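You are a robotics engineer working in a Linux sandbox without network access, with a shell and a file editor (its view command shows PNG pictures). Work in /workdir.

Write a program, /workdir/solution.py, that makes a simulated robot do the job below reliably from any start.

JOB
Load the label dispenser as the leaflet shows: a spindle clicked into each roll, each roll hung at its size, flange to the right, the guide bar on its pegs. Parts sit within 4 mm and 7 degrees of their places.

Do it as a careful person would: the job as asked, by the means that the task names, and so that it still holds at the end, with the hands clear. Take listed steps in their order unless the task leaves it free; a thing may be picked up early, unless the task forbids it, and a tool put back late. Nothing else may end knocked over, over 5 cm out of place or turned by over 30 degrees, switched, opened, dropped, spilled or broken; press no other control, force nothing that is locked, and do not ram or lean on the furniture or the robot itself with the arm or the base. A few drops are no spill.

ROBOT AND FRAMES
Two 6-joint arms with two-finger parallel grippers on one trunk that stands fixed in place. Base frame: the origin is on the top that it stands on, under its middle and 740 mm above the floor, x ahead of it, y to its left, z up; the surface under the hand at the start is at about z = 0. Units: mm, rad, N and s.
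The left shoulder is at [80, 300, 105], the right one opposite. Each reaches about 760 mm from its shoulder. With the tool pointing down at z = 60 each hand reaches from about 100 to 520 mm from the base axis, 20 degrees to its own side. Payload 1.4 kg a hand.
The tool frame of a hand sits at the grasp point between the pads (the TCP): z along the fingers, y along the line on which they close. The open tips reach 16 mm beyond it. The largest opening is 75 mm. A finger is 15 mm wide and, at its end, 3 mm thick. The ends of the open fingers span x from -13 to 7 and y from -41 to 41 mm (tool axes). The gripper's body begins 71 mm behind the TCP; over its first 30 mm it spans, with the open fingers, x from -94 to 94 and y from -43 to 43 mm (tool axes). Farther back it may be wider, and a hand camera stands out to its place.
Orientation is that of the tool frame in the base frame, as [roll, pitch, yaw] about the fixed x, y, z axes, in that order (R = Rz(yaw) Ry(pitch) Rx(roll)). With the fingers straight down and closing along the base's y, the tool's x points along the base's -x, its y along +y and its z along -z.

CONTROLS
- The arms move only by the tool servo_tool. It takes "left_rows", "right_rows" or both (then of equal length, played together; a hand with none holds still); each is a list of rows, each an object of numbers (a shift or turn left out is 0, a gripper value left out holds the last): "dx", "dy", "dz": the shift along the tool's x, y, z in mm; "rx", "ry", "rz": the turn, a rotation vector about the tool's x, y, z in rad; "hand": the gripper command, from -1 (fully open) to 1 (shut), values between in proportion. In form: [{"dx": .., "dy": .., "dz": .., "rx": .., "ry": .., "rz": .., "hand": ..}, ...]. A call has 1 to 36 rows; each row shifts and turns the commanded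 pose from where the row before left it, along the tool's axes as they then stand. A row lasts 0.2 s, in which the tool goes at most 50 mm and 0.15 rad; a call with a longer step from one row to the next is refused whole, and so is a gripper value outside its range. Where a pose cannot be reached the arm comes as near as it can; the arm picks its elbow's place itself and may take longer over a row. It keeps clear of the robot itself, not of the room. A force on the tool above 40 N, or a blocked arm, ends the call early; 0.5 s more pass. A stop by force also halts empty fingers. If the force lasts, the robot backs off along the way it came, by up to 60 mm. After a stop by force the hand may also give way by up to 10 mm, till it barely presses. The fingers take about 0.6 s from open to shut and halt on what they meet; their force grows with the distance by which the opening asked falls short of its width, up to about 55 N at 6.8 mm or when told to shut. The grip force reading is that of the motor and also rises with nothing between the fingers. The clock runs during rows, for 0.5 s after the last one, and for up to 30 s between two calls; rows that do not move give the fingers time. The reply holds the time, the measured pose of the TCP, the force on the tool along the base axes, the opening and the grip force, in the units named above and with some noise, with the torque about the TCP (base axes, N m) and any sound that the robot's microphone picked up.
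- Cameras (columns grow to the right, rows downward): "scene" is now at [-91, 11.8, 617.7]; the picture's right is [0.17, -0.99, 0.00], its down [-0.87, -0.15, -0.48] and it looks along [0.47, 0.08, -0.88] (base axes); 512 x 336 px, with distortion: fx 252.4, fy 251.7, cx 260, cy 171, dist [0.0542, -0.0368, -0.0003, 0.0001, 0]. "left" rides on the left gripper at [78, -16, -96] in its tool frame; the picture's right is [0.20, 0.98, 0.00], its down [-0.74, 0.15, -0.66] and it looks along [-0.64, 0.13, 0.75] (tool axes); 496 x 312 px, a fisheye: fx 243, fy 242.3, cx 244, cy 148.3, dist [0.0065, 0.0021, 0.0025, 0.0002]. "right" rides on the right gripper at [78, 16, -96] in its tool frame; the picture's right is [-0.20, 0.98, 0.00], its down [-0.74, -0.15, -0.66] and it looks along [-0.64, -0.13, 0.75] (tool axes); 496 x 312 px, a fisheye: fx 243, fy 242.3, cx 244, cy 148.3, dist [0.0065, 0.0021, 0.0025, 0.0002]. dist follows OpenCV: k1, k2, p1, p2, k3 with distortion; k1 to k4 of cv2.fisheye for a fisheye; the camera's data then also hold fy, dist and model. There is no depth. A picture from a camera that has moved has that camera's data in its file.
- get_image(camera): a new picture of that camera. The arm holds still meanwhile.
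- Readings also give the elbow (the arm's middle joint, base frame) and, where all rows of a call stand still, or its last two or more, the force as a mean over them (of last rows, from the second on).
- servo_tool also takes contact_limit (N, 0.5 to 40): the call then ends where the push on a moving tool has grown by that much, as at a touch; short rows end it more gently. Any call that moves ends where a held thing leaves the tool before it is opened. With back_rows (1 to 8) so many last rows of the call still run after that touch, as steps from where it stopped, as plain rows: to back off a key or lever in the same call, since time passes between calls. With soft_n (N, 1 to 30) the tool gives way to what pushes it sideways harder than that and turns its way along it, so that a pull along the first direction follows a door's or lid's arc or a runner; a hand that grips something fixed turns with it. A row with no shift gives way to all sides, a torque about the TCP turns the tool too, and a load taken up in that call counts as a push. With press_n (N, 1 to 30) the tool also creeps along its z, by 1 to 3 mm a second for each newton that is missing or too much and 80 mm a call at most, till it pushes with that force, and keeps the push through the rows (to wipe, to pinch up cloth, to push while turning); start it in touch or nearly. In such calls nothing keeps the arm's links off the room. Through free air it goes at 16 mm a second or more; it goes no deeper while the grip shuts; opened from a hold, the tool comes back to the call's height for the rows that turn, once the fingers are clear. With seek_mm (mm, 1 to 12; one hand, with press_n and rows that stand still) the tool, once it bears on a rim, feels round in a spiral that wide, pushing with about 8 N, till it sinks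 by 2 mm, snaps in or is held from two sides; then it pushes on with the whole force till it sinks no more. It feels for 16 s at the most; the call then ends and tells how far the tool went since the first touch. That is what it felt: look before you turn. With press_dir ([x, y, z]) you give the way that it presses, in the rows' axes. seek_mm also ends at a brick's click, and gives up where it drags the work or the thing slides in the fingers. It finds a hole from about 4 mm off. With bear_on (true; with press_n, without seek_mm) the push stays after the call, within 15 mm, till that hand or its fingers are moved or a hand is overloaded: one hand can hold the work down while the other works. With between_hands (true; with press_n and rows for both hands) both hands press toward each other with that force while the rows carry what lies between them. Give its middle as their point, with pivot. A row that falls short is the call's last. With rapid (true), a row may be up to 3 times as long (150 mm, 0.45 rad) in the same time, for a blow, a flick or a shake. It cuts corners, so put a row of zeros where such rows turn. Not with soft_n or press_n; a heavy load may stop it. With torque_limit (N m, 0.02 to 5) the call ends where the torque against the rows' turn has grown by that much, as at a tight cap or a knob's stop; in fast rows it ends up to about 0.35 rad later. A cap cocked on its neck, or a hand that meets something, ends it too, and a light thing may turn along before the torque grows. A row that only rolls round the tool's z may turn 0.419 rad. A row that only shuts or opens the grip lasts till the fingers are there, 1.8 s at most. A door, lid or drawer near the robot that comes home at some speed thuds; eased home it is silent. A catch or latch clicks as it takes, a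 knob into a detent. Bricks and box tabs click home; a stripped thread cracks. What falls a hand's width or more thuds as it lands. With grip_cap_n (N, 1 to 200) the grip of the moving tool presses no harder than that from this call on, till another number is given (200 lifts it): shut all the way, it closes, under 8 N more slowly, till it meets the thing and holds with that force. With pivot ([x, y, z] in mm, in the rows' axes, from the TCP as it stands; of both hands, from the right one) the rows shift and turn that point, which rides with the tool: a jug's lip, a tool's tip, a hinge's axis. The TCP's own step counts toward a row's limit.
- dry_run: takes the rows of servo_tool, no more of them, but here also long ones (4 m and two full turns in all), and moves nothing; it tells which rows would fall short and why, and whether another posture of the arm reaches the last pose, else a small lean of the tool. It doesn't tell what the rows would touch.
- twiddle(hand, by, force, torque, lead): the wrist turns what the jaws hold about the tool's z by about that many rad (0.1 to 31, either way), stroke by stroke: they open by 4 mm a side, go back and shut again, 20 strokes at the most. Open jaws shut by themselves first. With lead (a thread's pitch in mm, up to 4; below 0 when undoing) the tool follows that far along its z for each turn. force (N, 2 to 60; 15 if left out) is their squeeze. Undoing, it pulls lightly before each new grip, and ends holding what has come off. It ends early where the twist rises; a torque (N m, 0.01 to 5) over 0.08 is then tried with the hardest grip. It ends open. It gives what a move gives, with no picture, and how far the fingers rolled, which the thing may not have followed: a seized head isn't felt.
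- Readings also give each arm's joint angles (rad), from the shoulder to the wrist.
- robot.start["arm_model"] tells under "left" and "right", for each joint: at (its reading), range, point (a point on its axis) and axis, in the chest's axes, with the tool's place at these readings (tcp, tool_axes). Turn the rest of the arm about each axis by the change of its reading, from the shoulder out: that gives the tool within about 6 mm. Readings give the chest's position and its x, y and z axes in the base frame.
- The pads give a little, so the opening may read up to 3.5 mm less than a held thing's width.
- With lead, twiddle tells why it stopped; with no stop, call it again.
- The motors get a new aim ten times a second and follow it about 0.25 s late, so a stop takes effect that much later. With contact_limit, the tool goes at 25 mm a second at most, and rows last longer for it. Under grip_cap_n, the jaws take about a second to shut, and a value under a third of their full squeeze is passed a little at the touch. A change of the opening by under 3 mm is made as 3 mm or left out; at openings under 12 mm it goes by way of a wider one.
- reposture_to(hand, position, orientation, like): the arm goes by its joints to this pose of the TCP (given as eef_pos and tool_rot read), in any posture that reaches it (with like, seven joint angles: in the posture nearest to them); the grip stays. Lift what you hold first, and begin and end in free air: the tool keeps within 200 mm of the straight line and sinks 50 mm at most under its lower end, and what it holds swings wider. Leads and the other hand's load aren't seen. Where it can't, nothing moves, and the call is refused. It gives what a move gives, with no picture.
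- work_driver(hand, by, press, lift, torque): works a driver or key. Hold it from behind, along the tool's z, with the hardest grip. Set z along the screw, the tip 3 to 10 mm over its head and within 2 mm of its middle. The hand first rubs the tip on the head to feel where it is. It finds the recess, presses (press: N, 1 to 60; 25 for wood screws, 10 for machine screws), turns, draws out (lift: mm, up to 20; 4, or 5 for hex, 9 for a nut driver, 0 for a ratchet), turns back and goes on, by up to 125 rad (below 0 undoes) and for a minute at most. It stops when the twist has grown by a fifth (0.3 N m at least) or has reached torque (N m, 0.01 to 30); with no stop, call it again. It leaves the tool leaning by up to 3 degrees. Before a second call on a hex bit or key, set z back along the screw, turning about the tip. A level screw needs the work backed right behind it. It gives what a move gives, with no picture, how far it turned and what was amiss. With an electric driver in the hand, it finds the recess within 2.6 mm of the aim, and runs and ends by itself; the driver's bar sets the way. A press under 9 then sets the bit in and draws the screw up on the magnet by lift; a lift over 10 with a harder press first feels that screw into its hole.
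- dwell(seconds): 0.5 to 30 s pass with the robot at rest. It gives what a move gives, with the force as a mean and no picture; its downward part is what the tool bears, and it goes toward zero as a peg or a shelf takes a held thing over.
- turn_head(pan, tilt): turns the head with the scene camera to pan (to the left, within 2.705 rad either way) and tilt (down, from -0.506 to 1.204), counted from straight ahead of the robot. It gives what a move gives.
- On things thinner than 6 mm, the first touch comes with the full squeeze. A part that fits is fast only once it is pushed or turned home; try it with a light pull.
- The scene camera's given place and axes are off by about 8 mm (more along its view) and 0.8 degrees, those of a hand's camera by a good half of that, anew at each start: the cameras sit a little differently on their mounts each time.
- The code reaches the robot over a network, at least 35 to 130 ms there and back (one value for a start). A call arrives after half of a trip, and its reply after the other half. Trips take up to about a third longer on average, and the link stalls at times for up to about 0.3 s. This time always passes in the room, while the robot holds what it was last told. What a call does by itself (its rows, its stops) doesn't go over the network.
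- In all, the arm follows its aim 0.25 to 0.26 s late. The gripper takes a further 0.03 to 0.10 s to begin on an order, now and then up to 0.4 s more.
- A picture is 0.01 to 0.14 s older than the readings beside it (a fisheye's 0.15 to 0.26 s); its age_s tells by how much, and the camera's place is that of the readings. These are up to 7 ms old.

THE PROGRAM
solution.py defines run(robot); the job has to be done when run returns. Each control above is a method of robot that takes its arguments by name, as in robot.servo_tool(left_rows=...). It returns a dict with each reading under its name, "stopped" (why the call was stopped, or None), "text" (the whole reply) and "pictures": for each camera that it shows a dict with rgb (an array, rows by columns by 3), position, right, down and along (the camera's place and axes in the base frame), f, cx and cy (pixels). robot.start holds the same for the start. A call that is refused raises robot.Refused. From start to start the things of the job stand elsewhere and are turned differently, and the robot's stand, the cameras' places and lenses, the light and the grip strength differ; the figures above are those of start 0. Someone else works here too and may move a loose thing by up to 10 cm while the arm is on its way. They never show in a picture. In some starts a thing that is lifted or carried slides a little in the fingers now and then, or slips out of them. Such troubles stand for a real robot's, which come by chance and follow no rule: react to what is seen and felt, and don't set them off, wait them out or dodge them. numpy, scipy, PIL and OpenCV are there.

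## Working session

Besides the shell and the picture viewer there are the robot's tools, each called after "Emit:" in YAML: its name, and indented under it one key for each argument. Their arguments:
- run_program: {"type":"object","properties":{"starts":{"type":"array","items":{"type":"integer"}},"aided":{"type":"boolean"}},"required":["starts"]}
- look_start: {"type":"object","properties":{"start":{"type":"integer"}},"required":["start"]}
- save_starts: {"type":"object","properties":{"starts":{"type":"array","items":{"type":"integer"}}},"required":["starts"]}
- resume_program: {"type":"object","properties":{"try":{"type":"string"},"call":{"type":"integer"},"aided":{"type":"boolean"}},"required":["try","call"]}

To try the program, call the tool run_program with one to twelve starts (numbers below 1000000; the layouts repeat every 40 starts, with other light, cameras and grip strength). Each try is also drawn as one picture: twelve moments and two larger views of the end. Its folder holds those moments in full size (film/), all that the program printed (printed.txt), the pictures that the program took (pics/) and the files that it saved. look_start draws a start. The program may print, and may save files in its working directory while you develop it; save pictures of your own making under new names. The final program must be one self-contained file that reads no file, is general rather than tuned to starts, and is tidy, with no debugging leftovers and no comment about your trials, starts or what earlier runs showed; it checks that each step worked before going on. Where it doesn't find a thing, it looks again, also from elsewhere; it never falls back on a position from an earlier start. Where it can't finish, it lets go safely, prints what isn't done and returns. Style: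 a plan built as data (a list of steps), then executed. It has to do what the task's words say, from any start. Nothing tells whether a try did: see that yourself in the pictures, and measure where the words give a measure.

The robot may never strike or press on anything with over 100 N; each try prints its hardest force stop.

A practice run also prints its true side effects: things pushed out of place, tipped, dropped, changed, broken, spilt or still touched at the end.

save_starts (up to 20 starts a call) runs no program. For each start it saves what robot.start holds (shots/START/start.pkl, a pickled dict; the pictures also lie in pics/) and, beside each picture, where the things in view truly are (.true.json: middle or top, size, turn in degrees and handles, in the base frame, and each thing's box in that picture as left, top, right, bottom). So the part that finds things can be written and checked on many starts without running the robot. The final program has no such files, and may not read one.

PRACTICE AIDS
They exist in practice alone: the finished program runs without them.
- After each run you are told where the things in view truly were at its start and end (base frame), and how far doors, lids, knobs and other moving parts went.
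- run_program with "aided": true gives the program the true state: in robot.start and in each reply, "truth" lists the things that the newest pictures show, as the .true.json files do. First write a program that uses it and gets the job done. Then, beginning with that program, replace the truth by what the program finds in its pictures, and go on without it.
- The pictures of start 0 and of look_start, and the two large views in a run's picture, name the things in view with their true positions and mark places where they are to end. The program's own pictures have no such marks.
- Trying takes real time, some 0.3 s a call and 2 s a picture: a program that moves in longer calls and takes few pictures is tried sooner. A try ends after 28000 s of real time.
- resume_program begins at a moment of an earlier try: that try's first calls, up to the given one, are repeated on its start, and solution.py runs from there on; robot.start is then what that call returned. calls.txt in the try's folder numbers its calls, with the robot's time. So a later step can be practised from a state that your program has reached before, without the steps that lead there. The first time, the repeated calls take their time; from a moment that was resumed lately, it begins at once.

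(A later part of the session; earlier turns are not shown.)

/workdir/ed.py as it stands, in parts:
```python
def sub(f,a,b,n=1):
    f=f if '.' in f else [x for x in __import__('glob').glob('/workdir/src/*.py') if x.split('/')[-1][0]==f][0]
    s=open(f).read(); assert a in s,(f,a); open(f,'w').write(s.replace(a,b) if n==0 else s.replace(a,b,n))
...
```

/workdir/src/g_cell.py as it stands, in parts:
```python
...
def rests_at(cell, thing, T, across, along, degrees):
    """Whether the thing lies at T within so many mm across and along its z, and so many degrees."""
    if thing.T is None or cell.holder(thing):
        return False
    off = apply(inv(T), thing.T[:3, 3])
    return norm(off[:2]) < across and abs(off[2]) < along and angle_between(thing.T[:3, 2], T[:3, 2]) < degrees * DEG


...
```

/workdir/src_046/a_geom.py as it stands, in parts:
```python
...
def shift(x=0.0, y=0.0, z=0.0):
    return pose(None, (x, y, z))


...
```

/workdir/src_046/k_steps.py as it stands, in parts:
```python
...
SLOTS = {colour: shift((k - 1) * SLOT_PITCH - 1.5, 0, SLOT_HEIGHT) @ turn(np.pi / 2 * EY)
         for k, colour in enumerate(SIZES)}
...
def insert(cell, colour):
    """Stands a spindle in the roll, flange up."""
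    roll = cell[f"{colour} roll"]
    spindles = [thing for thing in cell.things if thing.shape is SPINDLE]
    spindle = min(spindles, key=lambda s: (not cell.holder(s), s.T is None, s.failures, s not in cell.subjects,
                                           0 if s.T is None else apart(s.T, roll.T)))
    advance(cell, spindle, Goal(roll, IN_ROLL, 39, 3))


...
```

```bash
cd /workdir; sed -n 250,282p runs/047_start61/trace.txt | cut -c1-150; grep -c "  end " runs/048_*/trace.txt; grep -h -B3 TROUBLE runs/048_*/trace.txt | cut -c1-150
```

```text
[853s c500 p483]    lower [ 0.1   0.65 -0.45] [ 0.1 -0.7  1.3]
[857s c504 p504]   clings? 0.88 0.74
[860s c507 p507]   sight guide bar 0.9 [290.89  59.67  20.88] 0 err [ 1.9  0.7 -0.1] t0
[860s c507 p507] == check the work, with the hands clear
[875s c513 p513]   sight dispenser 0.72 [322.56  35.8    0.99] 0 err [0.6 0.2 1. ] t0
[875s c513 p513]   sight guide bar 0.9 [289.65  58.91  21.15] 1 err [ 0.6 -0.1  0.1] t0
[875s c513 p513]   sight white roll 0.76 [365.72  96.49  51.09] 90 err [ 1.7  0.5 -0.9] t90
[875s c513 p513]   sight black roll 0.78 [323.32  35.58  50.79] 89 err [ 1.3 -0.4 -1.2] t90
[875s c513 p513]   sight blue roll 0.0 [281.63 -21.59  51.36] 90 err [ 1.6  1.4 -0.6] t90
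[886s c517 p517]   sight dispenser 0.71 [320.96  36.51   0.07] 0 err [-1.2  1.   0. ] t0
[886s c517 p517]   sight blue roll 0.7 [281.54 -20.83  42.18] 90 err [ 1.5  2.2 -9.8] t90
[896s c521 p521]   sight dispenser 0.68 [321.74  35.81   0.47] 0 err [-0.4  0.2  0.4] t0
[896s c521 p521]   end 117.5 [ 15.5   88.42 229.78]
[906s c525 p525]   sight dispenser 0.55 [323.91  36.69   0.41] 0 err [1.8 1.  0.4] t0
[906s c525 p525]   end 118.0 [ -4.75 -32.57 231.23]
[912s c526 p525] == hang roll XL at its size
[912s c526 p525] blue roll take L w56z0t90 tilt0 c1.4
[920s c530 p530]   sight dispenser 0.68 [322.55  36.02   0.48] 0 err [0.7 0.3 0.6] t0
[920s c530 p530]   sight blue roll 0.78 [281.76 -20.16  47.25] 90 err [ 1.8  2.8 -4.8] t90
[920s c530 p530] == check the work, with the hands clear
[935s c536 p536]   sight dispenser 0.72 [322.79  35.7    1.02] 0 err [0.7 0.1 1. ] t0
[935s c536 p536]   sight guide bar 0.91 [290.11  59.18  20.84] 1 err [ 1.1  0.2 -0.2] t0
[935s c536 p536]   sight white roll 0.78 [365.89  96.35  51.02] 90 err [ 1.9  0.4 -1. ] t90
[935s c536 p536]   sight black roll 0.77 [323.45  35.42  50.32] 89 err [ 1.4 -0.6 -1.7] t90
[935s c536 p536]   sight blue roll 0.0 [281.66 -20.32  47.68] 90 err [ 1.7  2.7 -4.3] t90
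[947s c540 p540]   sight dispenser 0.67 [321.07  37.19   0.26] 0 err [-1.   1.5  0.3] t0
[947s c540 p540]   sight blue roll 0.66 [279.42 -21.21  51.22] 90 err [-0.6  1.8 -0.8] t90
[958s c544 p544]   sight dispenser 0.68 [322.29  35.99   0.4 ] 0 err [0.2 0.3 0.4] t0
[958s c544 p544]   end 117.5 [ 22.01  51.8  211.07]
[969s c548 p548]   sight dispenser 0.71 [323.83  36.73   0.57] 0 err [1.7 1.1 0.6] t0
[969s c548 p548]   end 118.5 [ -3.24 -32.91 232.91]
runs/048_start62/trace.txt:2
runs/048_start63/trace.txt:2
runs/048_start64/trace.txt:2
runs/048_start65/trace.txt:2
runs/048_start66/trace.txt:2
runs/048_start67/trace.txt:2
runs/048_start68/trace.txt:2
runs/048_start69/trace.txt:2
runs/048_start70/trace.txt:2
runs/048_start71/trace.txt:2
runs/048_start72/trace.txt:2
runs/048_start85/trace.txt:2
[378s c224 p224] == lay roll L on the loading block
[378s c224 p224] black roll take L w56z0t15 tilt8 c1.3
[391s c229 p229]   sight black roll 0.31 [402.32 184.6    8.22] 23 err [ 4.3 46.6 -1.8] t0
[391s c229 p229] TROUBLE the black roll is not where it was
--
[352s c190 p190] == lay roll L on the loading block
[352s c190 p190] black roll take L w56z3t0 tilt0 c1.5
[362s c194 p194]   sight black roll 0.22 [367.92 195.52  12.08] 1 err [-78.1 -31.5   2.1] t0
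[362s c194 p194] TROUBLE the black roll is not where it was
--
[161s c64 p64] == lay roll M on the loading block
[161s c64 p64] white roll take L w56z3t0 tilt0 c1.4
[166s c68 p68]   sight white roll 0.21 [313.66 244.09  10.36] 0 err [-69.3 -55.9   0.4] t0
[166s c68 p68] TROUBLE the white roll is not where it was
```

```bash
cd /workdir && cat > /tmp/e.py <<'EOF'
from ed import *
sub('k','''    roll = cell[f"{colour} roll"]
    return roll.near and rests_at(cell, roll, cell["dispenser"].T @ SLOTS[colour], 6.5, 6, 14)
''','''    roll, slot = cell[f"{colour} roll"], cell["dispenser"].T @ SLOTS[colour]
    return roll.near and any(rests_at(cell, roll, shift(0, 0, -lower) @ slot, 6.5, 6, 14) for lower in (0, 6))
''')
EOF
PYTHONPATH=/workdir python3 /tmp/e.py; sed -i 's/for lower in (0, 6))/for sag in (0, 6))/; s/shift(0, 0, -lower) @ slot/shift(0, 0, -sag) @ slot/' src/k_steps.py; grep -n -A4 "^def is_hung" src/k_steps.py; ./bld.sh e.py
```

```text
97:def is_hung(cell, colour):
98-    """This low and this straight between its walls, a roll can only hang with both stubs in their notches."""
99-    roll, slot = cell[f"{colour} roll"], cell["dispenser"].T @ SLOTS[colour]
100-    return roll.near and any(rests_at(cell, roll, shift(0, 0, -sag) @ slot, 6.5, 6, 14) for sag in (0, 6))
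101-
```

Emit:
run_program:
  starts: [74,75,76,77,78,79,81,82,83,84,86,87]
  aided: true

```text
start 74: the program ran to its end; ended at 904 s after 554 calls; force stops 0; side effects: none; picture: runs/049_start74/film.png
truly, at the start (base frame, mm): dispenser base middle [268.0, 139.0, 32.0], turned -92.0 degrees; label roll middle [302.0, 379.0, 28.0], turned -80.0 degrees; label roll middle [393.0, 368.0, 28.0], turned -67.0 degrees; label roll middle [223.0, 365.0, 28.0], turned 20.0 degrees; guide bar middle [137.0, 56.0, 6.0], turned 91.0 degrees; roll spindle middle [88.0, -78.0, 15.0], turned -110.0 degrees; roll spindle middle [253.0, -138.0, 15.0], turned -102.0 degrees; roll spindle middle [373.0, 20.0, 15.0], turned 145.0 degrees; cone dish middle [399.0, -305.0, 6.0], turned -90.0 degrees; cone holder middle [400.0, -222.0, 21.0], turned -90.0 degrees; cone dish middle [307.0, -305.0, 6.0], turned -90.0 degrees; cone holder middle [315.0, -222.0, 21.0], turned -90.0 degrees; loading block middle [302.0, 379.0, 9.0], turned -80.0 degrees; cone holder middle [230.0, -222.0, 21.0], turned -90.0 degrees; thread stand leaflet middle [584.0, -400.0, 133.0], turned -90.0 degrees; cone dish middle [215.0, -305.0, 6.0], turned -90.0 degrees
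truly, at the end (base frame, mm): dispenser base middle [268.0, 139.0, 32.0], turned -92.0 degrees; label roll middle [283.0, 211.0, 52.0], turned -1.0 degrees; label roll middle [281.0, 141.0, 52.0], turned 178.0 degrees; label roll middle [279.0, 69.0, 52.0], turned 178.0 degrees; guide bar middle [240.0, 140.0, 21.0], turned 89.0 degrees; roll spindle middle [281.0, 139.0, 52.0], turned 178.0 degrees; roll spindle middle [279.0, 67.0, 52.0], turned -2.0 degrees; roll spindle middle [283.0, 210.0, 52.0], turned -1.0 degrees
The dispenser is loaded.

start 75: the program ran to its end; ended at 1046 s after 666 calls; force stops 0; side effects: none; picture: runs/049_start75/film.png
truly, at the start (base frame, mm): dispenser base middle [320.0, 40.0, 32.0], turned 88.0 degrees; label roll middle [285.0, 343.0, 10.0], turned -114.0 degrees; label roll middle [413.0, 315.0, 10.0], turned -153.0 degrees; label roll middle [146.0, 221.0, 23.0], turned 125.0 degrees; guide bar middle [147.0, 99.0, 6.0], turned 132.0 degrees; roll spindle middle [151.0, -192.0, 28.0], turned 89.0 degrees; roll spindle middle [180.0, -59.0, 15.0], turned 77.0 degrees; roll spindle middle [311.0, -194.0, 28.0], turned 89.0 degrees; cone holder middle [350.0, -322.0, 21.0], turned -90.0 degrees; cone dish middle [349.0, -405.0, 6.0], turned -90.0 degrees; cone holder middle [265.0, -322.0, 21.0], turned -90.0 degrees; loading block middle [260.0, 255.0, 9.0], turned -90.0 degrees; cone dish middle [257.0, -405.0, 6.0], turned -90.0 degrees; spindle block middle [231.0, -193.0, 9.0], turned -91.0 degrees; cone holder middle [180.0, -322.0, 21.0], turned -90.0 degrees; thread stand leaflet middle [534.0, -500.0, 133.0], turned -90.0 degrees
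truly, at the end (base frame, mm): dispenser base middle [305.0, -24.0, 32.0], turned 87.0 degrees; label roll middle [290.0, -97.0, 52.0], turned 177.0 degrees; label roll middle [293.0, -26.0, 52.0], turned 177.0 degrees; label roll middle [296.0, 47.0, 52.0], turned -3.0 degrees; guide bar middle [332.0, -25.0, 21.0], turned 87.0 degrees; roll spindle middle [296.0, 49.0, 52.0], turned -3.0 degrees; roll spindle middle [290.0, -95.0, 52.0], turned -3.0 degrees; roll spindle middle [293.0, -24.0, 52.0], turned 177.0 degrees
stand a spindle in roll M: it found no way there; nothing moved
lay roll M on the loading block: the white roll is not where it was
The dispenser is loaded.

start 76: the program ran to its end; ended at 875 s after 537 calls; force stops 0; side effects: none; picture: runs/049_start76/film.png
truly, at the start (base frame, mm): dispenser base middle [301.0, -76.0, 32.0], turned -107.0 degrees; label roll middle [267.0, 226.0, 28.0], turned 136.0 degrees; label roll middle [420.0, 235.0, 10.0], turned -166.0 degrees; label roll middle [145.0, 207.0, 25.0], turned 179.0 degrees; guide bar middle [167.0, -58.0, 6.0], turned 98.0 degrees; roll spindle middle [213.0, -297.0, 28.0], turned 88.0 degrees; roll spindle middle [293.0, -299.0, 28.0], turned 88.0 degrees; roll spindle middle [373.0, -302.0, 28.0], turned 88.0 degrees; spindle block middle [293.0, -299.0, 9.0], turned -92.0 degrees; cone holder middle [400.0, -422.0, 21.0], turned -90.0 degrees; cone holder middle [315.0, -422.0, 21.0], turned -90.0 degrees; loading block middle [249.0, 202.0, 9.0], turned -71.0 degrees; cone holder middle [230.0, -422.0, 21.0], turned -90.0 degrees; cone dish middle [399.0, -505.0, 6.0], turned -90.0 degrees; label dispenser leaflet middle [558.0, -102.0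, 133.0], turned -94.0 degrees; cone dish middle [307.0, -505.0, 6.0], turned -90.0 degrees
truly, at the end (base frame, mm): dispenser base middle [301.0, -76.0, 32.0], turned -107.0 degrees; label roll middle [335.0, -10.0, 52.0], turned -17.0 degrees; label roll middle [313.0, -79.0, 52.0], turned -17.0 degrees; label roll middle [145.0, 208.0, 25.0], turned 179.0 degrees; guide bar middle [167.0, -58.0, 6.0], turned 98.0 degrees; roll spindle middle [335.0, -11.0, 52.0], turned -17.0 degrees; roll spindle middle [312.0, -80.0, 52.0], turned -17.0 degrees; roll spindle middle [372.0, -302.0, 28.0], turned 88.0 degrees
lay roll XL on the loading block: the left hand is held back
lay roll XL on the loading block: the left hand is held back
lay roll XL on the loading block: the left hand is held back
lay roll XL on the loading block: the left hand is held back
lay roll XL on the loading block: the left hand is held back
lay roll XL on the loading block: the left hand is held back
Not done: lay roll XL on the loading block; stand a spindle in roll XL; click the spindle into roll XL; hang roll XL at its size; put the guide bar on its pegs; check the work, with the hands clear

start 77: the program ran to its end; ended at 906 s after 575 calls; force stops 0; side effects: none; picture: runs/049_start77/film.png
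truly, at the start (base frame, mm): dispenser base middle [254.0, -45.0, 32.0], turned -89.0 degrees; label roll middle [297.0, 219.0, 10.0], turned -76.0 degrees; label roll middle [430.0, 72.0, 10.0], turned -100.0 degrees; label roll middle [217.0, 228.0, 10.0], turned 76.0 degrees; guide bar middle [139.0, -12.0, 6.0], turned -100.0 degrees; roll spindle middle [208.0, -258.0, 28.0], turned 99.0 degrees; roll spindle middle [287.0, -245.0, 28.0], turned 99.0 degrees; roll spindle middle [366.0, -232.0, 28.0], turned 99.0 degrees; cone holder middle [400.0, -422.0, 21.0], turned -90.0 degrees; spindle block middle [287.0, -245.0, 9.0], turned -81.0 degrees; cone holder middle [315.0, -422.0, 21.0], turned -90.0 degrees; loading block middle [310.0, 155.0, 9.0], turned -90.0 degrees; cone holder middle [230.0, -422.0, 21.0], turned -90.0 degrees; cone dish middle [399.0, -505.0, 6.0], turned -90.0 degrees; cone dish middle [307.0, -505.0, 6.0], turned -90.0 degrees; label dispenser leaflet middle [574.0, -50.0, 133.0], turned -90.0 degrees
truly, at the end (base frame, mm): dispenser base middle [254.0, -45.0, 32.0], turned -89.0 degrees; label roll middle [265.0, 28.0, 52.0], turned -179.0 degrees; label roll middle [267.0, -42.0, 52.0], turned 1.0 degrees; label roll middle [267.0, -114.0, 52.0], turned 1.0 degrees; guide bar middle [226.0, -46.0, 21.0], turned -89.0 degrees; roll spindle middle [267.0, -116.0, 52.0], turned -179.0 degrees; roll spindle middle [267.0, -43.0, 52.0], turned -179.0 degrees; roll spindle middle [265.0, 27.0, 52.0], turned 1.0 degrees
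The dispenser is loaded.

start 78: the program ran to its end; ended at 1089 s after 708 calls; force stops 0; side effects: none; picture: runs/049_start78/film.png
truly, at the start (base frame, mm): dispenser base middle [288.0, -50.0, 32.0], turned -90.0 degrees; label roll middle [319.0, 171.0, 28.0], turned 152.0 degrees; label roll middle [396.0, 30.0, 10.0], turned -30.0 degrees; label roll middle [124.0, 123.0, 16.0], turned 126.0 degrees; guide bar middle [117.0, -21.0, 6.0], turned 88.0 degrees; roll spindle middle [154.0, -302.0, 15.0], turned 64.0 degrees; roll spindle middle [255.0, -337.0, 15.0], turned -163.0 degrees; roll spindle middle [404.0, -363.0, 15.0], turned 153.0 degrees; spindle block middle [310.0, -250.0, 9.0], turned -90.0 degrees; loading block middle [371.0, 183.0, 9.0], turned -97.0 degrees; cone holder middle [400.0, -422.0, 21.0], turned -90.0 degrees; cone holder middle [315.0, -422.0, 21.0], turned -90.0 degrees; label dispenser leaflet middle [562.0, -131.0, 133.0], turned -90.0 degrees; cone holder middle [230.0, -422.0, 21.0], turned -90.0 degrees; cone dish middle [399.0, -505.0, 6.0], turned -90.0 degrees; cone dish middle [307.0, -505.0, 6.0], turned -90.0 degrees
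truly, at the end (base frame, mm): dispenser base middle [288.0, -50.0, 32.0], turned -90.0 degrees; label roll middle [300.0, 22.0, 52.0], turned 179.0 degrees; label roll middle [300.0, -48.0, 52.0], turned 0.0 degrees; label roll middle [300.0, -120.0, 52.0], turned -180.0 degrees; guide bar middle [260.0, -51.0, 21.0], turned 90.0 degrees; roll spindle middle [300.0, 20.0, 52.0], turned 179.0 degrees; roll spindle middle [300.0, -49.0, 52.0], turned 0.0 degrees; roll spindle middle [300.0, -121.0, 52.0], turned -180.0 degrees
lay roll XL on the loading block: the blue roll is not where it was
put the guide bar on its pegs: the right arm does not reach
The dispenser is loaded.

start 79: the program ran to its end; ended at 958 s after 609 calls; force stops 0; side effects: none; picture: runs/049_start79/film.png
truly, at the start (base frame, mm): dispenser base middle [288.0, 50.0, 32.0], turned -90.0 degrees; label roll middle [278.0, 335.0, 10.0], turned -24.0 degrees; label roll middle [401.0, 286.0, 28.0], turned -107.0 degrees; label roll middle [218.0, 227.0, 28.0], turned -21.0 degrees; guide bar middle [147.0, 63.0, 6.0], turned -114.0 degrees; roll spindle middle [260.0, -216.0, 28.0], turned 107.0 degrees; roll spindle middle [336.0, -193.0, 28.0], turned 107.0 degrees; roll spindle middle [416.0, -62.0, 15.0], turned 18.0 degrees; cone holder middle [400.0, -322.0, 21.0], turned -90.0 degrees; cone holder middle [315.0, -322.0, 21.0], turned -90.0 degrees; loading block middle [310.0, 255.0, 9.0], turned -90.0 degrees; cone dish middle [399.0, -405.0, 6.0], turned -90.0 degrees; spindle block middle [336.0, -193.0, 9.0], turned -73.0 degrees; cone dish middle [307.0, -405.0, 6.0], turned -90.0 degrees; cone holder middle [230.0, -322.0, 21.0], turned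 -90.0 degrees; cone dish middle [215.0, -405.0, 6.0], turned -90.0 degrees
truly, at the end (base frame, mm): dispenser base middle [287.0, 50.0, 32.0], turned -90.0 degrees; label roll middle [300.0, 124.0, 52.0], turned -180.0 degrees; label roll middle [301.0, 52.0, 52.0], turned 0.0 degrees; label roll middle [301.0, -20.0, 52.0], turned -180.0 degrees; guide bar middle [260.0, 49.0, 21.0], turned -90.0 degrees; roll spindle middle [301.0, -21.0, 52.0], turned 0.0 degrees; roll spindle middle [301.0, 51.0, 52.0], turned 0.0 degrees; roll spindle middle [300.0, 122.0, 52.0], turned -180.0 degrees
put the guide bar on its pegs: the guide bar is not between the fingers
The dispenser is loaded.

start 81: the program ran to its end; ended at 883 s after 575 calls; force stops 0; side effects: none; picture: runs/049_start81/film.png
truly, at the start (base frame, mm): dispenser base middle [366.0, 94.0, 32.0], turned -107.0 degrees; label roll middle [367.0, 401.0, 10.0], turned -74.0 degrees; label roll middle [386.0, 287.0, 28.0], turned -57.0 degrees; label roll middle [249.0, 349.0, 23.0], turned 23.0 degrees; guide bar middle [181.0, 119.0, 6.0], turned -67.0 degrees; roll spindle middle [225.0, -110.0, 28.0], turned 76.0 degrees; roll spindle middle [303.0, -129.0, 28.0], turned 76.0 degrees; roll spindle middle [381.0, -148.0, 28.0], turned 76.0 degrees; cone holder middle [400.0, -272.0, 21.0], turned -90.0 degrees; cone holder middle [315.0, -272.0, 21.0], turned -90.0 degrees; cone dish middle [399.0, -355.0, 6.0], turned -90.0 degrees; loading block middle [310.0, 305.0, 9.0], turned -90.0 degrees; cone dish middle [307.0, -355.0, 6.0], turned -90.0 degrees; cone holder middle [230.0, -272.0, 21.0], turned -90.0 degrees; spindle block middle [303.0, -129.0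, 9.0], turned -104.0 degrees; cone dish middle [215.0, -355.0, 6.0], turned -90.0 degrees
truly, at the end (base frame, mm): dispenser base middle [366.0, 94.0, 32.0], turned -107.0 degrees; label roll middle [399.0, 161.0, 52.0], turned 163.0 degrees; label roll middle [379.0, 92.0, 52.0], turned 163.0 degrees; label roll middle [357.0, 23.0, 52.0], turned -17.0 degrees; guide bar middle [340.0, 102.0, 21.0], turned 73.0 degrees; roll spindle middle [399.0, 160.0, 52.0], turned 163.0 degrees; roll spindle middle [378.0, 91.0, 52.0], turned 163.0 degrees; roll spindle middle [356.0, 22.0, 52.0], turned 163.0 degrees
The dispenser is loaded.

start 82: the program ran to its end; ended at 979 s after 605 calls; force stops 0; side effects: none; picture: runs/049_start82/film.png
truly, at the start (base frame, mm): dispenser base middle [317.0, 125.0, 32.0], turned -88.0 degrees; label roll middle [347.0, 437.0, 10.0], turned 2.0 degrees; label roll middle [373.0, 295.0, 20.0], turned -87.0 degrees; label roll middle [265.0, 435.0, 10.0], turned 81.0 degrees; guide bar middle [139.0, 126.0, 6.0], turned -118.0 degrees; roll spindle middle [133.0, -78.0, 28.0], turned 98.0 degrees; roll spindle middle [212.0, -67.0, 28.0], turned 98.0 degrees; roll spindle middle [392.0, -63.0, 15.0], turned -49.0 degrees; cone dish middle [399.0, -305.0, 6.0], turned -90.0 degrees; cone holder middle [400.0, -222.0, 21.0], turned -90.0 degrees; cone dish middle [307.0, -305.0, 6.0], turned -90.0 degrees; cone holder middle [315.0, -222.0, 21.0], turned -90.0 degrees; loading block middle [294.0, 346.0, 9.0], turned -89.0 degrees; cone holder middle [230.0, -222.0, 21.0], turned -90.0 degrees; thread stand leaflet middle [584.0, -400.0, 133.0], turned -90.0 degrees; cone dish middle [215.0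, -305.0, 6.0], turned -90.0 degrees
truly, at the end (base frame, mm): dispenser base middle [278.0, 150.0, 32.0], turned -90.0 degrees; label roll middle [290.0, 224.0, 52.0], turned -179.0 degrees; label roll middle [290.0, 152.0, 52.0], turned 0.0 degrees; label roll middle [292.0, 80.0, 52.0], turned -180.0 degrees; guide bar middle [251.0, 150.0, 21.0], turned -90.0 degrees; roll spindle middle [292.0, 79.0, 52.0], turned -180.0 degrees; roll spindle middle [290.0, 150.0, 52.0], turned 0.0 degrees; roll spindle middle [290.0, 222.0, 52.0], turned 1.0 degrees
The dispenser is loaded.

start 83: the program ran to its end; ended at 888 s after 567 calls; force stops 0; side effects: none; picture: runs/049_start83/film.png
truly, at the start (base frame, mm): dispenser base middle [332.0, -29.0, 32.0], turned -94.0 degrees; label roll middle [204.0, 304.0, 10.0], turned 104.0 degrees; label roll middle [286.0, 243.0, 25.0], turned 80.0 degrees; label roll middle [128.0, 196.0, 28.0], turned -114.0 degrees; guide bar middle [172.0, -63.0, 6.0], turned 106.0 degrees; roll spindle middle [183.0, -247.0, 28.0], turned 90.0 degrees; roll spindle middle [263.0, -247.0, 28.0], turned 90.0 degrees; roll spindle middle [343.0, -247.0, 28.0], turned 90.0 degrees; cone holder middle [350.0, -372.0, 21.0], turned -90.0 degrees; spindle block middle [263.0, -247.0, 9.0], turned -90.0 degrees; cone holder middle [265.0, -372.0, 21.0], turned -90.0 degrees; cone dish middle [349.0, -455.0, 6.0], turned -90.0 degrees; loading block middle [235.0, 199.0, 9.0], turned -85.0 degrees; cone dish middle [257.0, -455.0, 6.0], turned -90.0 degrees; thread stand leaflet middle [534.0, -550.0, 133.0], turned -90.0 degrees; cone dish middle [165.0, -455.0, 6.0], turned -90.0 degrees
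truly, at the end (base frame, mm): dispenser base middle [332.0, -28.0, 32.0], turned -94.0 degrees; label roll middle [350.0, 43.0, 52.0], turned -4.0 degrees; label roll middle [344.0, -28.0, 52.0], turned 175.0 degrees; label roll middle [339.0, -99.0, 52.0], turned -4.0 degrees; guide bar middle [304.0, -26.0, 21.0], turned 86.0 degrees; roll spindle middle [344.0, -30.0, 52.0], turned -4.0 degrees; roll spindle middle [350.0, 42.0, 52.0], turned 176.0 degrees; roll spindle middle [339.0, -100.0, 52.0], turned -4.0 degrees
The dispenser is loaded.

start 84: the program ran to its end; ended at 965 s after 618 calls; force stops 0; side effects: none; picture: runs/049_start84/film.png
truly, at the start (base frame, mm): dispenser base middle [298.0, 47.0, 32.0], turned -91.0 degrees; label roll middle [320.0, 277.0, 28.0], turned -96.0 degrees; label roll middle [409.0, 148.0, 10.0], turned 73.0 degrees; label roll middle [240.0, 310.0, 28.0], turned 13.0 degrees; guide bar middle [148.0, 17.0, 6.0], turned -100.0 degrees; roll spindle middle [176.0, -224.0, 15.0], turned 152.0 degrees; roll spindle middle [280.0, -153.0, 28.0], turned 85.0 degrees; roll spindle middle [413.0, 13.0, 15.0], turned -175.0 degrees; cone holder middle [400.0, -322.0, 21.0], turned -90.0 degrees; loading block middle [320.0, 277.0, 9.0], turned -96.0 degrees; cone holder middle [315.0, -322.0, 21.0], turned -90.0 degrees; cone dish middle [399.0, -405.0, 6.0], turned -90.0 degrees; cone dish middle [307.0, -405.0, 6.0], turned -90.0 degrees; cone holder middle [230.0, -322.0, 21.0], turned -90.0 degrees; spindle block middle [280.0, -153.0, 9.0], turned -95.0 degrees; cone dish middle [215.0, -405.0, 6.0], turned -90.0 degrees
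truly, at the end (base frame, mm): dispenser base middle [298.0, 47.0, 32.0], turned -91.0 degrees; label roll middle [312.0, 120.0, 52.0], turned -1.0 degrees; label roll middle [311.0, 48.0, 52.0], turned 179.0 degrees; label roll middle [311.0, -23.0, 52.0], turned 179.0 degrees; guide bar middle [270.0, 47.0, 21.0], turned 89.0 degrees; roll spindle middle [311.0, -24.0, 52.0], turned -1.0 degrees; roll spindle middle [311.0, 46.0, 52.0], turned -1.0 degrees; roll spindle middle [312.0, 119.0, 52.0], turned 179.0 degrees
The dispenser is loaded.

start 86: the program ran to its end; ended at 964 s after 612 calls; force stops 0; side effects: none; picture: runs/049_start86/film.png
truly, at the start (base frame, mm): dispenser base middle [273.0, 57.0, 32.0], turned -88.0 degrees; label roll middle [337.0, 319.0, 28.0], turned 63.0 degrees; label roll middle [416.0, 167.0, 10.0], turned 37.0 degrees; label roll middle [244.0, 313.0, 28.0], turned 86.0 degrees; guide bar middle [153.0, 52.0, 6.0], turned -76.0 degrees; roll spindle middle [201.0, -235.0, 15.0], turned -80.0 degrees; roll spindle middle [368.0, -226.0, 15.0], turned 4.0 degrees; roll spindle middle [398.0, 41.0, 15.0], turned 147.0 degrees; cone holder middle [400.0, -322.0, 21.0], turned -90.0 degrees; cone holder middle [315.0, -322.0, 21.0], turned -90.0 degrees; cone dish middle [399.0, -405.0, 6.0], turned -90.0 degrees; loading block middle [267.0, 301.0, 9.0], turned -94.0 degrees; cone dish middle [307.0, -405.0, 6.0], turned -90.0 degrees; cone holder middle [230.0, -322.0, 21.0], turned -90.0 degrees; spindle block middle [310.0, -150.0, 9.0], turned -90.0 degrees; cone dish middle [215.0, -405.0, 6.0], turned -90.0 degrees
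truly, at the end (base frame, mm): dispenser base middle [273.0, 57.0, 32.0], turned -88.0 degrees; label roll middle [283.0, 130.0, 52.0], turned -178.0 degrees; label roll middle [286.0, 59.0, 52.0], turned 2.0 degrees; label roll middle [288.0, -13.0, 52.0], turned -178.0 degrees; guide bar middle [246.0, 55.0, 21.0], turned -88.0 degrees; roll spindle middle [288.0, -15.0, 52.0], turned 2.0 degrees; roll spindle middle [286.0, 57.0, 52.0], turned 2.0 degrees; roll spindle middle [283.0, 129.0, 52.0], turned 2.0 degrees
The dispenser is loaded.

start 87: the program ran to its end; ended at 1274 s after 794 calls; force stops 0; side effects: none; picture: runs/049_start87/film.png
truly, at the start (base frame, mm): dispenser base middle [319.0, 30.0, 32.0], turned -80.0 degrees; label roll middle [251.0, 353.0, 10.0], turned 9.0 degrees; label roll middle [280.0, 244.0, 28.0], turned -40.0 degrees; label roll middle [178.0, 252.0, 28.0], turned 14.0 degrees; guide bar middle [169.0, 33.0, 6.0], turned -105.0 degrees; roll spindle middle [151.0, -183.0, 28.0], turned 101.0 degrees; roll spindle middle [229.0, -168.0, 28.0], turned 101.0 degrees; roll spindle middle [308.0, -153.0, 28.0], turned 101.0 degrees; cone holder middle [400.0, -322.0, 21.0], turned -90.0 degrees; cone holder middle [315.0, -322.0, 21.0], turned -90.0 degrees; cone dish middle [399.0, -405.0, 6.0], turned -90.0 degrees; loading block middle [258.0, 258.0, 9.0], turned -86.0 degrees; cone dish middle [307.0, -405.0, 6.0], turned -90.0 degrees; cone holder middle [230.0, -322.0, 21.0], turned -90.0 degrees; spindle block middle [229.0, -168.0, 9.0], turned -79.0 degrees; cone dish middle [215.0, -405.0, 6.0], turned -90.0 degrees
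truly, at the end (base frame, mm): dispenser base middle [319.0, 30.0, 32.0], turned -80.0 degrees; label roll middle [320.0, 104.0, 52.0], turned 10.0 degrees; label roll middle [331.0, 35.0, 52.0], turned -170.0 degrees; label roll middle [344.0, -38.0, 52.0], turned -170.0 degrees; guide bar middle [293.0, 25.0, 21.0], turned -80.0 degrees; roll spindle middle [345.0, -40.0, 52.0], turned -170.0 degrees; roll spindle middle [332.0, 33.0, 52.0], turned 10.0 degrees; roll spindle middle [320.0, 103.0, 52.0], turned -170.0 degrees
lay roll M on the loading block: the white roll is not where it was
put the guide bar on its pegs: the guide bar stops 13 mm above its place
put the guide bar on its pegs: the guide bar stops 18 mm above its place
The dispenser is loaded.
```

```bash
cd /workdir; awk '/lay roll XL/{f=1} f' runs/049_start76/trace.txt | grep -v "sight \(spindle\|guide\)\|follow" | cut -c1-170 | head -70; cat src/d_arm.py src/e_motion.py
```

```text
[613s c372 p372] == lay roll XL on the loading block
[613s c372 p372] blue roll take R w56z3t-75 tilt39 c3.0
[619s c376 p376]   sight blue roll 0.79 [144.01 211.14  28.28] 34 err [-1.   3.1  3.3] t39
[619s c377 p376]     ODD ["right hand would fall short: row 5 (row 5: the arm would meet the robot's body; short by 14.0 mm and 0.0 rad; another posture of the arm reache
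[619s c377 p376]   balks
[619s c377 p376] == lay roll XL on the loading block
[619s c377 p376] blue roll take R w56z6t-75 tilt42 c3.9
[624s c380 p380]   sight blue roll 0.71 [144.46 210.31  27.64] 36 err [-0.5  2.3  2.6] t39
[624s c381 p380]     ODD ["right hand would fall short: row 3 (row 3: the arm would meet the robot's body; short by 20.0 mm and 0.0 rad; another posture of the arm reache
[624s c381 p380]   balks
[624s c381 p380] == lay roll XL on the loading block
[624s c381 p380] blue roll take R w56z6t-75 tilt40 c6.6
[629s c384 p384]   sight blue roll 0.78 [144.42 211.11  28.52] 32 err [-0.6  3.1  3.5] t39
[629s c385 p384]     ODD ["right hand would fall short: row 2, 3 (row 2: the arm would meet the robot's body; short by 5.0 mm and 0.017 rad; another posture of the arm re
[629s c385 p384]   balks
[629s c385 p384] == lay roll XL on the loading block
[629s c385 p384] blue roll take R w56z-6t-60 tilt28 c8.1
[634s c388 p388]   sight blue roll 0.81 [146.76 209.72  28.35] 33 err [1.8 1.7 3.4] t39
[634s c389 p388]     ODD ["right hand would fall short: row 1, 2 (row 1: the arm would meet the robot's body; short by 5.0 mm and 0.0 rad; no clear posture reaches the la
[634s c389 p388]   balks
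[634s c389 p388] == lay roll XL on the loading block
[634s c389 p388] blue roll take R w56z0t-75 tilt45 c8.0
[638s c392 p392]   sight blue roll 0.7 [145.98 211.08  27.89] 35 err [1.  3.1 2.9] t39
[638s c393 p392]     ODD ["right hand would fall short: row 2, 3 (row 2: the arm would meet the robot's body; short by 14.0 mm and 0.017 rad; no clear posture reaches the
[638s c393 p392]   balks
[638s c393 p392] == lay roll XL on the loading block
[638s c393 p392] blue roll take L w56z6t45 tilt17 c10.1
[652s c398 p398]   sight blue roll 0.83 [141.98 210.91  26.96] 36 err [-3.   2.9  2. ] t39
[660s c405 p398]       glide [[-1.7, 0.8, -6.5], [-1.2, 0.8, -5.5], [-2.5, 0.1, -5.6], [-2.3, 0.3, -5.6]]
[660s c405 p398] TROUBLE the left hand is held back
[670s c412 p412]   sight blue roll 0.74 [146.59 208.9   25.12] 37 err [1.6 0.9 0.1] t39
[670s c412 p412] == lay roll XL on the loading block
[676s c415 p415]   sight loading block 0.91 [246.41 203.07  -0.19] 0 err [-2.6  1.1 -0.2] t0
[676s c415 p415] == lay roll XL on the loading block
[680s c418 p418]   sight blue roll 0.81 [142.83 208.28  24.9 ] 38 err [-2.2  0.3 -0.1] t39
[680s c418 p418] == lay roll XL on the loading block
[680s c418 p418] blue roll take R w56z6t-90 tilt53 c8.1
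[692s c422 p422]   sight blue roll 0.69 [144.46 209.82  26.66] 38 err [-0.5  1.8  1.7] t39
[692s c423 p422]     ODD ["right hand would fall short: row 3 (row 3: the arm would meet the robot's body; short by 21.0 mm and 0.0 rad; another posture of the arm reache
[692s c423 p422]   balks
[692s c423 p422] == lay roll XL on the loading block
[692s c423 p422] blue roll take R w56z6t-90 tilt55 c8.5
[696s c426 p426]   sight blue roll 0.69 [146.57 209.85  26.5 ] 38 err [1.6 1.9 1.5] t39
[696s c427 p426]     ODD ["right hand would fall short: row 3 (row 3: the arm would meet the robot's body; short by 7.0 mm and 0.0 rad; another posture of the arm reaches
[696s c427 p426]   balks
[696s c427 p426] == lay roll XL on the loading block
[696s c427 p426] blue roll take R w56z6t-90 tilt53 c12.3
[701s c430 p430]   sight blue roll 0.67 [145.08 210.01  27.08] 38 err [0.1 2.  2.1] t39
[701s c431 p430]     ODD ["right hand would fall short: row 3, 4 (row 3: the arm would meet the robot's body; short by 14.0 mm and 0.0 rad; another posture of the arm rea
[701s c431 p430]   balks
[701s c431 p430] == lay roll XL on the loading block
[701s c431 p430] blue roll take L w56z6t45 tilt24 c11.7
[712s c435 p435]   sight blue roll 0.84 [141.16 210.04  27.5 ] 38 err [-3.8  2.   2.5] t39
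[720s c442 p435]       glide [[-3.7, -0.6, -7.3], [-3.6, -1.0, -7.1], [-3.4, -0.7, -7.1], [-4.0, -1.6, -6.5]]
[720s c442 p435] TROUBLE the left hand is held back
[731s c449 p449]   sight blue roll 0.74 [147.4  209.83  22.83] 37 err [ 2.4  1.8 -2.2] t39
[731s c449 p449] == lay roll XL on the loading block
[738s c452 p452]   sight loading block 0.85 [248.91 203.41   0.7 ] 0 err [-0.1  1.3  0.7] t0
[738s c452 p452]   sight blue roll 0.82 [145.57 208.76  25.1 ] 40 err [0.6 0.8 0.1] t39
[738s c452 p452] == lay roll XL on the loading block
[738s c452 p452] blue roll take L w56z6t45 tilt25 c12.4
[750s c456 p456]   sight blue roll 0.84 [141.01 209.22  25.93] 38 err [-4.   1.2  0.9] t39
[756s c461 p456]     ODD ["left hand out of reach, approached as far as the arm can: row 1 (row 1: the arm would meet the robot's body; short by 4.0 mm and 0.017 rad)"]
[759s c464 p456]       glide [[-4.3, -0.0, -7.0], [-4.6, -0.5, -7.3], [-4.2, 0.1, -7.0], [-4.1, 0.3, -6.8]]
[759s c464 p456] TROUBLE the left hand is held back
[770s c471 p471]   sight blue roll 0.75 [147.45 209.79  22.47] 36 err [ 2.5  1.8 -2.5] t39
[770s c471 p471] == lay roll XL on the loading block
[777s c474 p474]   sight loading block 0.91 [248.78 202.5    0.22] 0 err [-0.2  0.5  0.2] t0
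[777s c474 p474]   sight blue roll 0.81 [145.23 209.19  24.67] 39 err [ 0.2  1.2 -0.3] t39
[777s c474 p474] == lay roll XL on the loading block
# ---------------------------------------------------------------- an arm: joints and body

LIMITS = np.array([[-2.58, 3.01], [-1.535, 2.059], [0.5, 3.054], [-1.535, 1.535], [0.035, 3.106], [-2.059, 2.059]])
UPPER_ARM, FOREARM, WRIST, TOOL = 264.0, (245.0, 60.0), 74.0, (166.3, 44.0)
BASES = {"left": np.array([60.0, 300.0, 105.0]), "right": np.array([60.0, -300.0, 105.0])}
MIRROR = {"left": -1, "right": 1}
TOOL_ON_ROLL = shift(TOOL[0], 0, -TOOL[1]) @ turn(np.pi / 2 * EY)
PLATES = {side: box((18, 102), (base[1] - 104, base[1] + 104), (0, 8)) for side, base in BASES.items()}
OPEN = 75.0


def links(side, q):
    """The frames of base, upper arm, forearm, wrist and tool."""
    s = MIRROR[side]
    base = pose(None, BASES[side]) @ turn(s * q[0] * EZ)
    upper = base @ shift(20) @ turn(q[1] * EY)
    fore = upper @ shift(0, 0, UPPER_ARM) @ turn((q[2] - np.pi / 2) * EY)
    wrist = fore @ shift(FOREARM[0], 0, FOREARM[1]) @ turn(q[3] * EY) @ shift(WRIST)
    tool = wrist @ turn(s * (np.pi / 2 - q[4]) * EZ) @ turn(s * q[5] * EX) @ TOOL_ON_ROLL
    return np.array([base, upper, fore, wrist, tool])


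def joints(side, T):
    """The joint angles for a tool pose, or for many at once; nan where it is too far."""
    s, R = MIRROR[side], T[..., :3, :3]
    w = T[..., :3, 3] - TOOL[1] * R[..., 0] - TOOL[0] * R[..., 2] - BASES[side]
    yaw = np.arctan2(w[..., 1], w[..., 0])
    c, n = np.cos(yaw)[..., None], np.sin(yaw)[..., None]
    ahead, across = c * R[..., 0, :] + n * R[..., 1, :], c * R[..., 1, :] - n * R[..., 0, :]
    pitch = np.arctan2(-R[..., 2, 2], ahead[..., 2])
    u, v = np.hypot(w[..., 0], w[..., 1]) - 20 - WRIST * np.cos(pitch), w[..., 2] + WRIST * np.sin(pitch)
    a, b, d = UPPER_ARM, np.hypot(*FOREARM), np.hypot(u, v)
    with np.errstate(invalid="ignore"):
        shoulder = np.arctan2(u, v) - np.arccos((a * a + d * d - b * b) / (2 * a * d))
        elbow = np.pi - np.arccos((a * a + b * b - d * d) / (2 * a * b)) + np.arctan2(FOREARM[1], FOREARM[0])
    wrist = (pitch - shoulder - elbow + 1.5 * np.pi) % (2 * np.pi) - np.pi
    return np.stack([s * yaw, shoulder, elbow, wrist, np.pi / 2 - s * np.arcsin(np.clip(across[..., 2], -1, 1)),
                     s * np.arctan2(across[..., 0], across[..., 1])], -1)


class Limb:
    """A solid that moves with one of an arm's frames, with points on its skin and the room that it needs."""

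    def __init__(self, link, solid, step, room):
        self.link, self.solid, self.room, self.points = link, solid, room, solid.skin(step)
        self.centre = (solid.corners.min(0) + solid.corners.max(0)) / 2
        self.radius = np.linalg.norm(solid.corners - self.centre, axis=1).max()


def finger(side):
    """One finger's three pieces, with its pad at y = 0. A section: z, the far edge's x, pad's set-back, back."""
    sections = (16, -5, 0, 3), (-8, -22, 0, 8), (-35, -47, 1, 20), (-50, -80, 2, 28), (-71, -80, 2, 31)
    return [Limb(4, Solid([(x, side * y, z) for z, far, *ys in part for x in (far, 7) for y in ys]), step, room)
            for part, step, room in ((sections[:2], 2.5, 0), (sections[1:3], 4, 1), (sections[2:], 7, 3))]


FINGERS = {side: finger(side) for side in (-1, 1)}
HANDS = {side: [Limb(4, box((-94, 8), (-43, 43), (-102, -60)), 9, 4),
                Limb(4, box((8, 66), (-20, 20), (-112, -92)), 9, 4),
                Limb(4, box((62, 96), (16 * s - 16, 16 * s + 16), (-114, -80)), 7, 4),
                Limb(4, Drum(30, -195, 30, -102, x=-44), 14, 5)] for side, s in MIRROR.items()}
ARM = [Limb(0, Drum(52, -105, 52, 35), 30, 8), Limb(1, box((-36, 36), (-46, 46), (25, 300)), 25, 8),
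       Limb(2, box((-35, 60), (-46, 46), (-35, 92)), 25, 8), Limb(2, box((40, 275), (-36, 36), (28, 92)), 22, 8),
       Limb(3, box((-74, 32), (-34, 34), (-30, 78)), 16, 6)]


def hand_limbs(side, T, width, load=()):
    """The limbs of a hand at the tool pose T, each with its frame; load holds limbs with frames in the tool's."""
    return ([(limb, T) for limb in HANDS[side]] + [(limb, T @ at) for limb, at in load]
            + [(limb, T @ shift(0, s * width / 2)) for s in (-1, 1) for limb in FINGERS[s]])


def solids_of(limbs):
    return [limb.solid.moved(T) for limb, T in limbs]


class Room:
    """Solids that limbs have to keep clear of."""

    def __init__(self, solids):
        self.solids = list(solids)
        self.planes = np.vstack([s.planes for s in self.solids])
        self.starts = np.cumsum([0] + [len(s.planes) for s in self.solids[:-1]])

    def clearance(self, limbs, most=20.0, least=0.0):
        """The narrowest gap, up to most; the search ends once it is under least."""
        centres = np.array([T[:3, :3] @ limb.centre + T[:3, 3] for limb, T in limbs])
        bounds = np.maximum.reduceat(centres @ self.planes[:, :3].T + self.planes[:, 3], self.starts, axis=1)
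        bounds -= np.array([limb.radius + limb.room for limb, _ in limbs])[:, None]
        near, placed = np.argwhere(bounds < most), {}
        for i, j in near[np.argsort(bounds[tuple(near.T)])]:
            if bounds[i, j] >= most or most < least:
                break
            limb, T = limbs[i]
            if i not in placed:
                placed[i] = apply(T, limb.points)
            most = min(most, self.solids[j].distance(placed[i]).min() - limb.room)
        return most


# ---------------------------------------------------------------- moving an arm

HOME = np.array([0, -0.55, 1.75, 0.1, np.pi / 2, 0])
FRICTION = np.array([0.27, 0.55, 0.6, 0.5, 0.42, 0.42]) * DEG     # how far a joint trails its aim
EFFORT = np.array([1, 1, 1, 0.6, 0.5, 0.4])                    # how much each joint's way counts
CHANCE = np.random.default_rng(0)
ROW_KEYS = ("dx", "dy", "dz", "rx", "ry", "rz")


class Grip:
    """A way to hold a thing: its pose in the tool's frame, its width there, and how much this way is disliked."""

    def __init__(self, T, width, cost=0.0):
        self.T, self.width, self.cost = T, width, cost
        self.anchor = T                         # where the thing is expected between the fingers
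        self.opening, self.release = min(OPEN, width + 16), width + 7


class Arm:
    """One arm: what it reads, what it was told, how it errs and what it holds."""

    def __init__(self, robot, side):
        self.robot, self.side = robot, side
        self.read(robot.start)
        self.first, self.aim, self.friction, self.sag = self.q, self.q, FRICTION, np.zeros(6)
        self.offsets, self.footing = np.zeros(6), np.eye(4)     # how the joints and the base differ from the readings
        self.mount = inv(self.T) @ camera_pose(robot.start["pictures"][side])
        self.load = self.grip = None            # the thing held, and how
        self.fumbles, self.balks = 0, []        # troubles since it was grasped; tool poses that the robot refuses
        self.trail, self.heard = [], ""         # postures passed; the robot's words on the last move

    def read(self, reply):
        R = Rotation.from_euler("xyz", reply[self.side + "_tool_rot"]).as_matrix()
        self.q = joints(self.side, pose(R, reply[self.side + "_eef_pos"]))
        self.width = reply[self.side + "_width"]
        self.force = np.array(reply[self.side + "_force"])  # trace(
        self.readings = [list(reply[f"{self.side}_{name}"]) for name in ("eef_pos", "tool_rot", "joint angles")]

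    def frames(self, q):
        return self.footing @ links(self.side, q + self.offsets)

    @property
    def T(self):
        return self.frames(self.q)[4]

    def solve(self, T):
        return joints(self.side, inv(self.footing) @ T) - self.offsets

    def leeway(self, q):
        """How far the joint nearest to its limit is from it."""
        low, high = LIMITS[:, 0] - np.minimum(self.offsets, 0), LIMITS[:, 1] - np.maximum(self.offsets, 0)
        return np.nan_to_num(np.minimum(q - low, high - q).min(-1), nan=-1.0)

    def burden(self):
        return carried(self.load.shape, self.grip.T) if self.load else ()

    def solids(self, q=None, width=None):
        frames = self.frames(self.q if q is None else q)
        return solids_of(hand_limbs(self.side, frames[4], self.width if width is None else width)
                         + [(limb, frames[limb.link]) for limb in ARM])

    def clearance(self, q, room, width, load=(), most=20.0, least=0.0, slack=0.0):
        """The narrowest gap between this arm at q and the room or the robot, which is taken as slimmer by slack."""
        frames = self.frames(q)
        limbs = hand_limbs(self.side, frames[4], width, load) + [(limb, frames[limb.link]) for limb in ARM[1:]]
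        return self.crowding(frames, width, load, room.clearance(limbs, most, least) - slack, least - slack) + slack

    def crowding(self, frames, width, load=(), most=20.0, least=0.0):
        """The narrowest gap between the hand and the bases and upper arms, with the other arm at home."""
        for side, base in BASES.items():
            if most >= least and norm((frames[4][:3, 3] - base)[:2]) < 270:
                near = frames if side == self.side else links(side, HOME)
                room = Room([PLATES[side], *solids_of([(limb, near[limb.link]) for limb in ARM[:2]])])
                most = room.clearance(hand_limbs(self.side, frames[4], width, load), most, least)
        return most

    def rows(self, aim, pace):
        """Rows from the present aim straight through joint space, pace mm each, eased at both ends."""
        A, B = links(self.side, self.aim)[4], links(self.side, aim)[4]
        length = max(apart(A, B), 330 * norm(turn_of(inv(A) @ B)), 480 * np.abs(aim - self.aim).max())
        for n in itertools.count(int(length / pace) + 1):
            speeds = np.minimum(np.minimum(np.arange(1, n + 1), np.arange(n, 0, -1)), 2)
            poses = [A] + [links(self.side, self.aim + (aim - self.aim) * f)[4] for f in speeds.cumsum() / speeds.sum()]
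            steps = np.array([gap(inv(P) @ Q, np.eye(4)) for P, Q in zip(poses, poses[1:])])
            if (np.linalg.norm(steps.reshape(-1, 2, 3), axis=2) < (pace, 0.145)).all():
                self.aim = aim
                return [dict(zip(ROW_KEYS, step)) for step in steps.tolist()]

    def course(self, postures, pace):
        """Rows through these postures, each aimed at so far beyond as the joints will trail."""
        rows, lag = [], self.aim - self.q - self.sag
        for q, step in zip(postures, np.diff([self.q, *postures], axis=0)):
            way, most = np.sign(step), self.friction + (0.8 * DEG if np.abs(step).max() < 0.1 else 0)
            lag = np.where(np.abs(step) > 0.05 * DEG, way * np.clip(way * lag, 0.8 * self.friction, most), lag)
            rows += self.rows(q + lag + self.sag, pace)
        return rows

    def send(self, rows, **options):
        """Plays the rows; gives why they were stopped, if they were."""
        self.heard = ""
        for first in range(0, len(rows), 36):
            reply = self.robot.servo_tool(**{self.side + "_rows": rows[first:first + 36]}, **options)
            self.read(reply)
            self.heard += reply["text"]
            if reply["stopped"]:
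                self.aim = self.q
                return reply["stopped"]

    def move(self, postures, pace=45.0):
        """Through these postures; learns how far the joints trail."""
        step = np.diff([self.q, *postures], axis=0)[-1]
        stopped = self.send(self.course(postures, pace) + [{}])
        if stopped:
            raise Trouble(f"the {self.side} arm was stopped: {stopped}")
        if "out of reach" in self.heard:
            return self.reset_aim()
        surprise = np.clip(self.aim - self.q - self.sag - np.sign(step) * self.friction, -0.4 * DEG, 0.4 * DEG)
        surprise *= np.abs(step) > 2 * DEG
        self.sag, self.friction = self.sag + 0.15 * surprise, self.friction + 0.06 * np.sign(step) * surprise

    def balks_at(self, T):
        """Asks the robot, which keeps off its own body, whether it would stop short of T or of lifting from there."""
        poses = np.array([T @ shift(0, 0, -26), T @ shift(0, 0, 1), shift(0, 0, 20) @ T])
        rows = copy.copy(self).course(self.solve(poses), 45)
        balks = "would meet" in self.robot.dry_run(**{self.side + "_rows": rows[:36]})["text"]
        self.balks += [T] * balks
        trace(*(['  balks'] if balks else ['cone']))
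        return balks

    def straight(self, T):
        """Postures along the straight line from here to the tool pose T."""
        step = gap(T, self.T)
        n = int(max(norm(step[:3]) / 35, norm(step[3:]) / 0.2)) + 1
        postures = [self.solve(nudge(self.T, step * (k + 1) / n)) for k in range(n)]
        if self.leeway(np.array(postures)).min() < -0.02:
            raise Trouble(f"the {self.side} arm does not reach")
        return postures

    def glide(self, T, within=None, pace=14.0):
        """Straight to T; corrects until the readings are within so many mm across, and thrice that in height."""
        misses = []
        for tries in range(14):
            self.move(self.straight(T), pace)
            misses.append(gap(T, self.T))
            if within is None or norm(misses[-1] * (1, 1, 1 / 3, 40, 40, 40)) < within * max(1, tries / 3):
                trace(*(['      glide', np.array(misses)[:, :3].round(1).tolist()] if tries > 4 else ['cone']))
                return
            if tries > 2 and min(norm(miss[:3]) for miss in misses) > 4.5:
                break
        trace('      glide', np.array(misses)[:, :3].round(1).tolist())
        if apart(T, self.T) > 4.5:
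            raise Trouble(f"the {self.side} hand is held back")

    def open_to(self, width):
        rows = [{"hand": float(np.clip(1 - 2 * width / OPEN, -1, 1))}, {}]
        for _ in range(3):
            if abs(self.width - width) < 2 or not self.send(rows):
                break

    def press(self, force):
        """Pushes straight down for a moment, then eases off; tells whether a click was heard."""
        down = (-self.T[2, :3]).tolist()
        self.send([{}] * 10, press_n=force, press_dir=down)
        clicked = "snap" in self.heard or "click" in self.heard
        self.send([{}] * 8, press_n=1, press_dir=down)
        self.aim = self.q
        return clicked

    def reset_aim(self):
        """After a press or a stop the motors' aim is not known: in free air, sets it to where the arm stands."""
        aim, (position, orientation, like) = self.q, self.readings
        self.read(self.robot.reposture_to(hand=self.side, position=position, orientation=orientation, like=like))
        self.aim = aim

    def holds(self, grip):
        return grip.width - 5 < self.width < grip.width + 3


@lru_cache(maxsize=None)
def limbs_of(shape):
    return [Limb(4, solid, 4, 0) for solid in shape.solids]


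def carried(shape, grip):
    return [(limb, grip) for limb in limbs_of(shape)]


def route(arm, goal, room, margin):
    """Postures from here to the goal that keep the margin, or near both ends as much as these do; or None."""
    width, load, ends = max(arm.width, 0), arm.burden(), (arm.q, goal)
    gaps = [arm.clearance(q, room, width, load, margin, -99) - 1.5 for q in ends]

    def free(a, b):
        n = int(np.abs(a - b).max() / 0.03) + 2
        for f in sorted(range(1, n + 1), key=lambda k: -(k & -k)):
            q = a + (b - a) * f / n
            need = min(margin, *(g + 70 * np.abs(q - end).max() for g, end in zip(gaps, ends)))
            if arm.clearance(q, room, width, load, need + 0.1, need) < need:
                return False
        return True

    if free(*ends):
        return [goal]
    vias = [arm.solve(shift(0, 0, up) @ arm.frames(q)[4] @ shift(0, 0, -back))
            for q in (*ends, (arm.q + goal) / 2) for up in (0, 40, 90, 160) for back in (0, 50)]
    vias += [CHANCE.dirichlet((0.5, 0.5, 0.5)) @ np.array([*ends, HOME]) + CHANCE.normal(0, 0.3, 6) for _ in range(120)]

    def length(postures):
        return np.linalg.norm(np.diff(postures, axis=0) * EFFORT, axis=1).sum()

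    vias = [q for q in [*vias, *arm.trail[-4:], HOME] if arm.leeway(q) > 0.03]
    vias.sort(key=lambda q: length([arm.q, q, goal]))
    trees = [[arm.q]], [[goal]]         # free paths from either end
    for via, breadth in [(via, breadth) for breadth in (0, 4) for via in vias]:
        paths = [tree[:1] + sorted(tree[1:], key=lambda path: length([path[-1], via]))[:breadth] for tree in trees]
        paths = [next((path + [via] for path in near if free(path[-1], via)), None) for near in paths]
        if all(paths):
            return paths[0][1:] + paths[1][-2::-1]
        for tree, path in zip(trees, paths):
            tree += [path] * bool(path)
```

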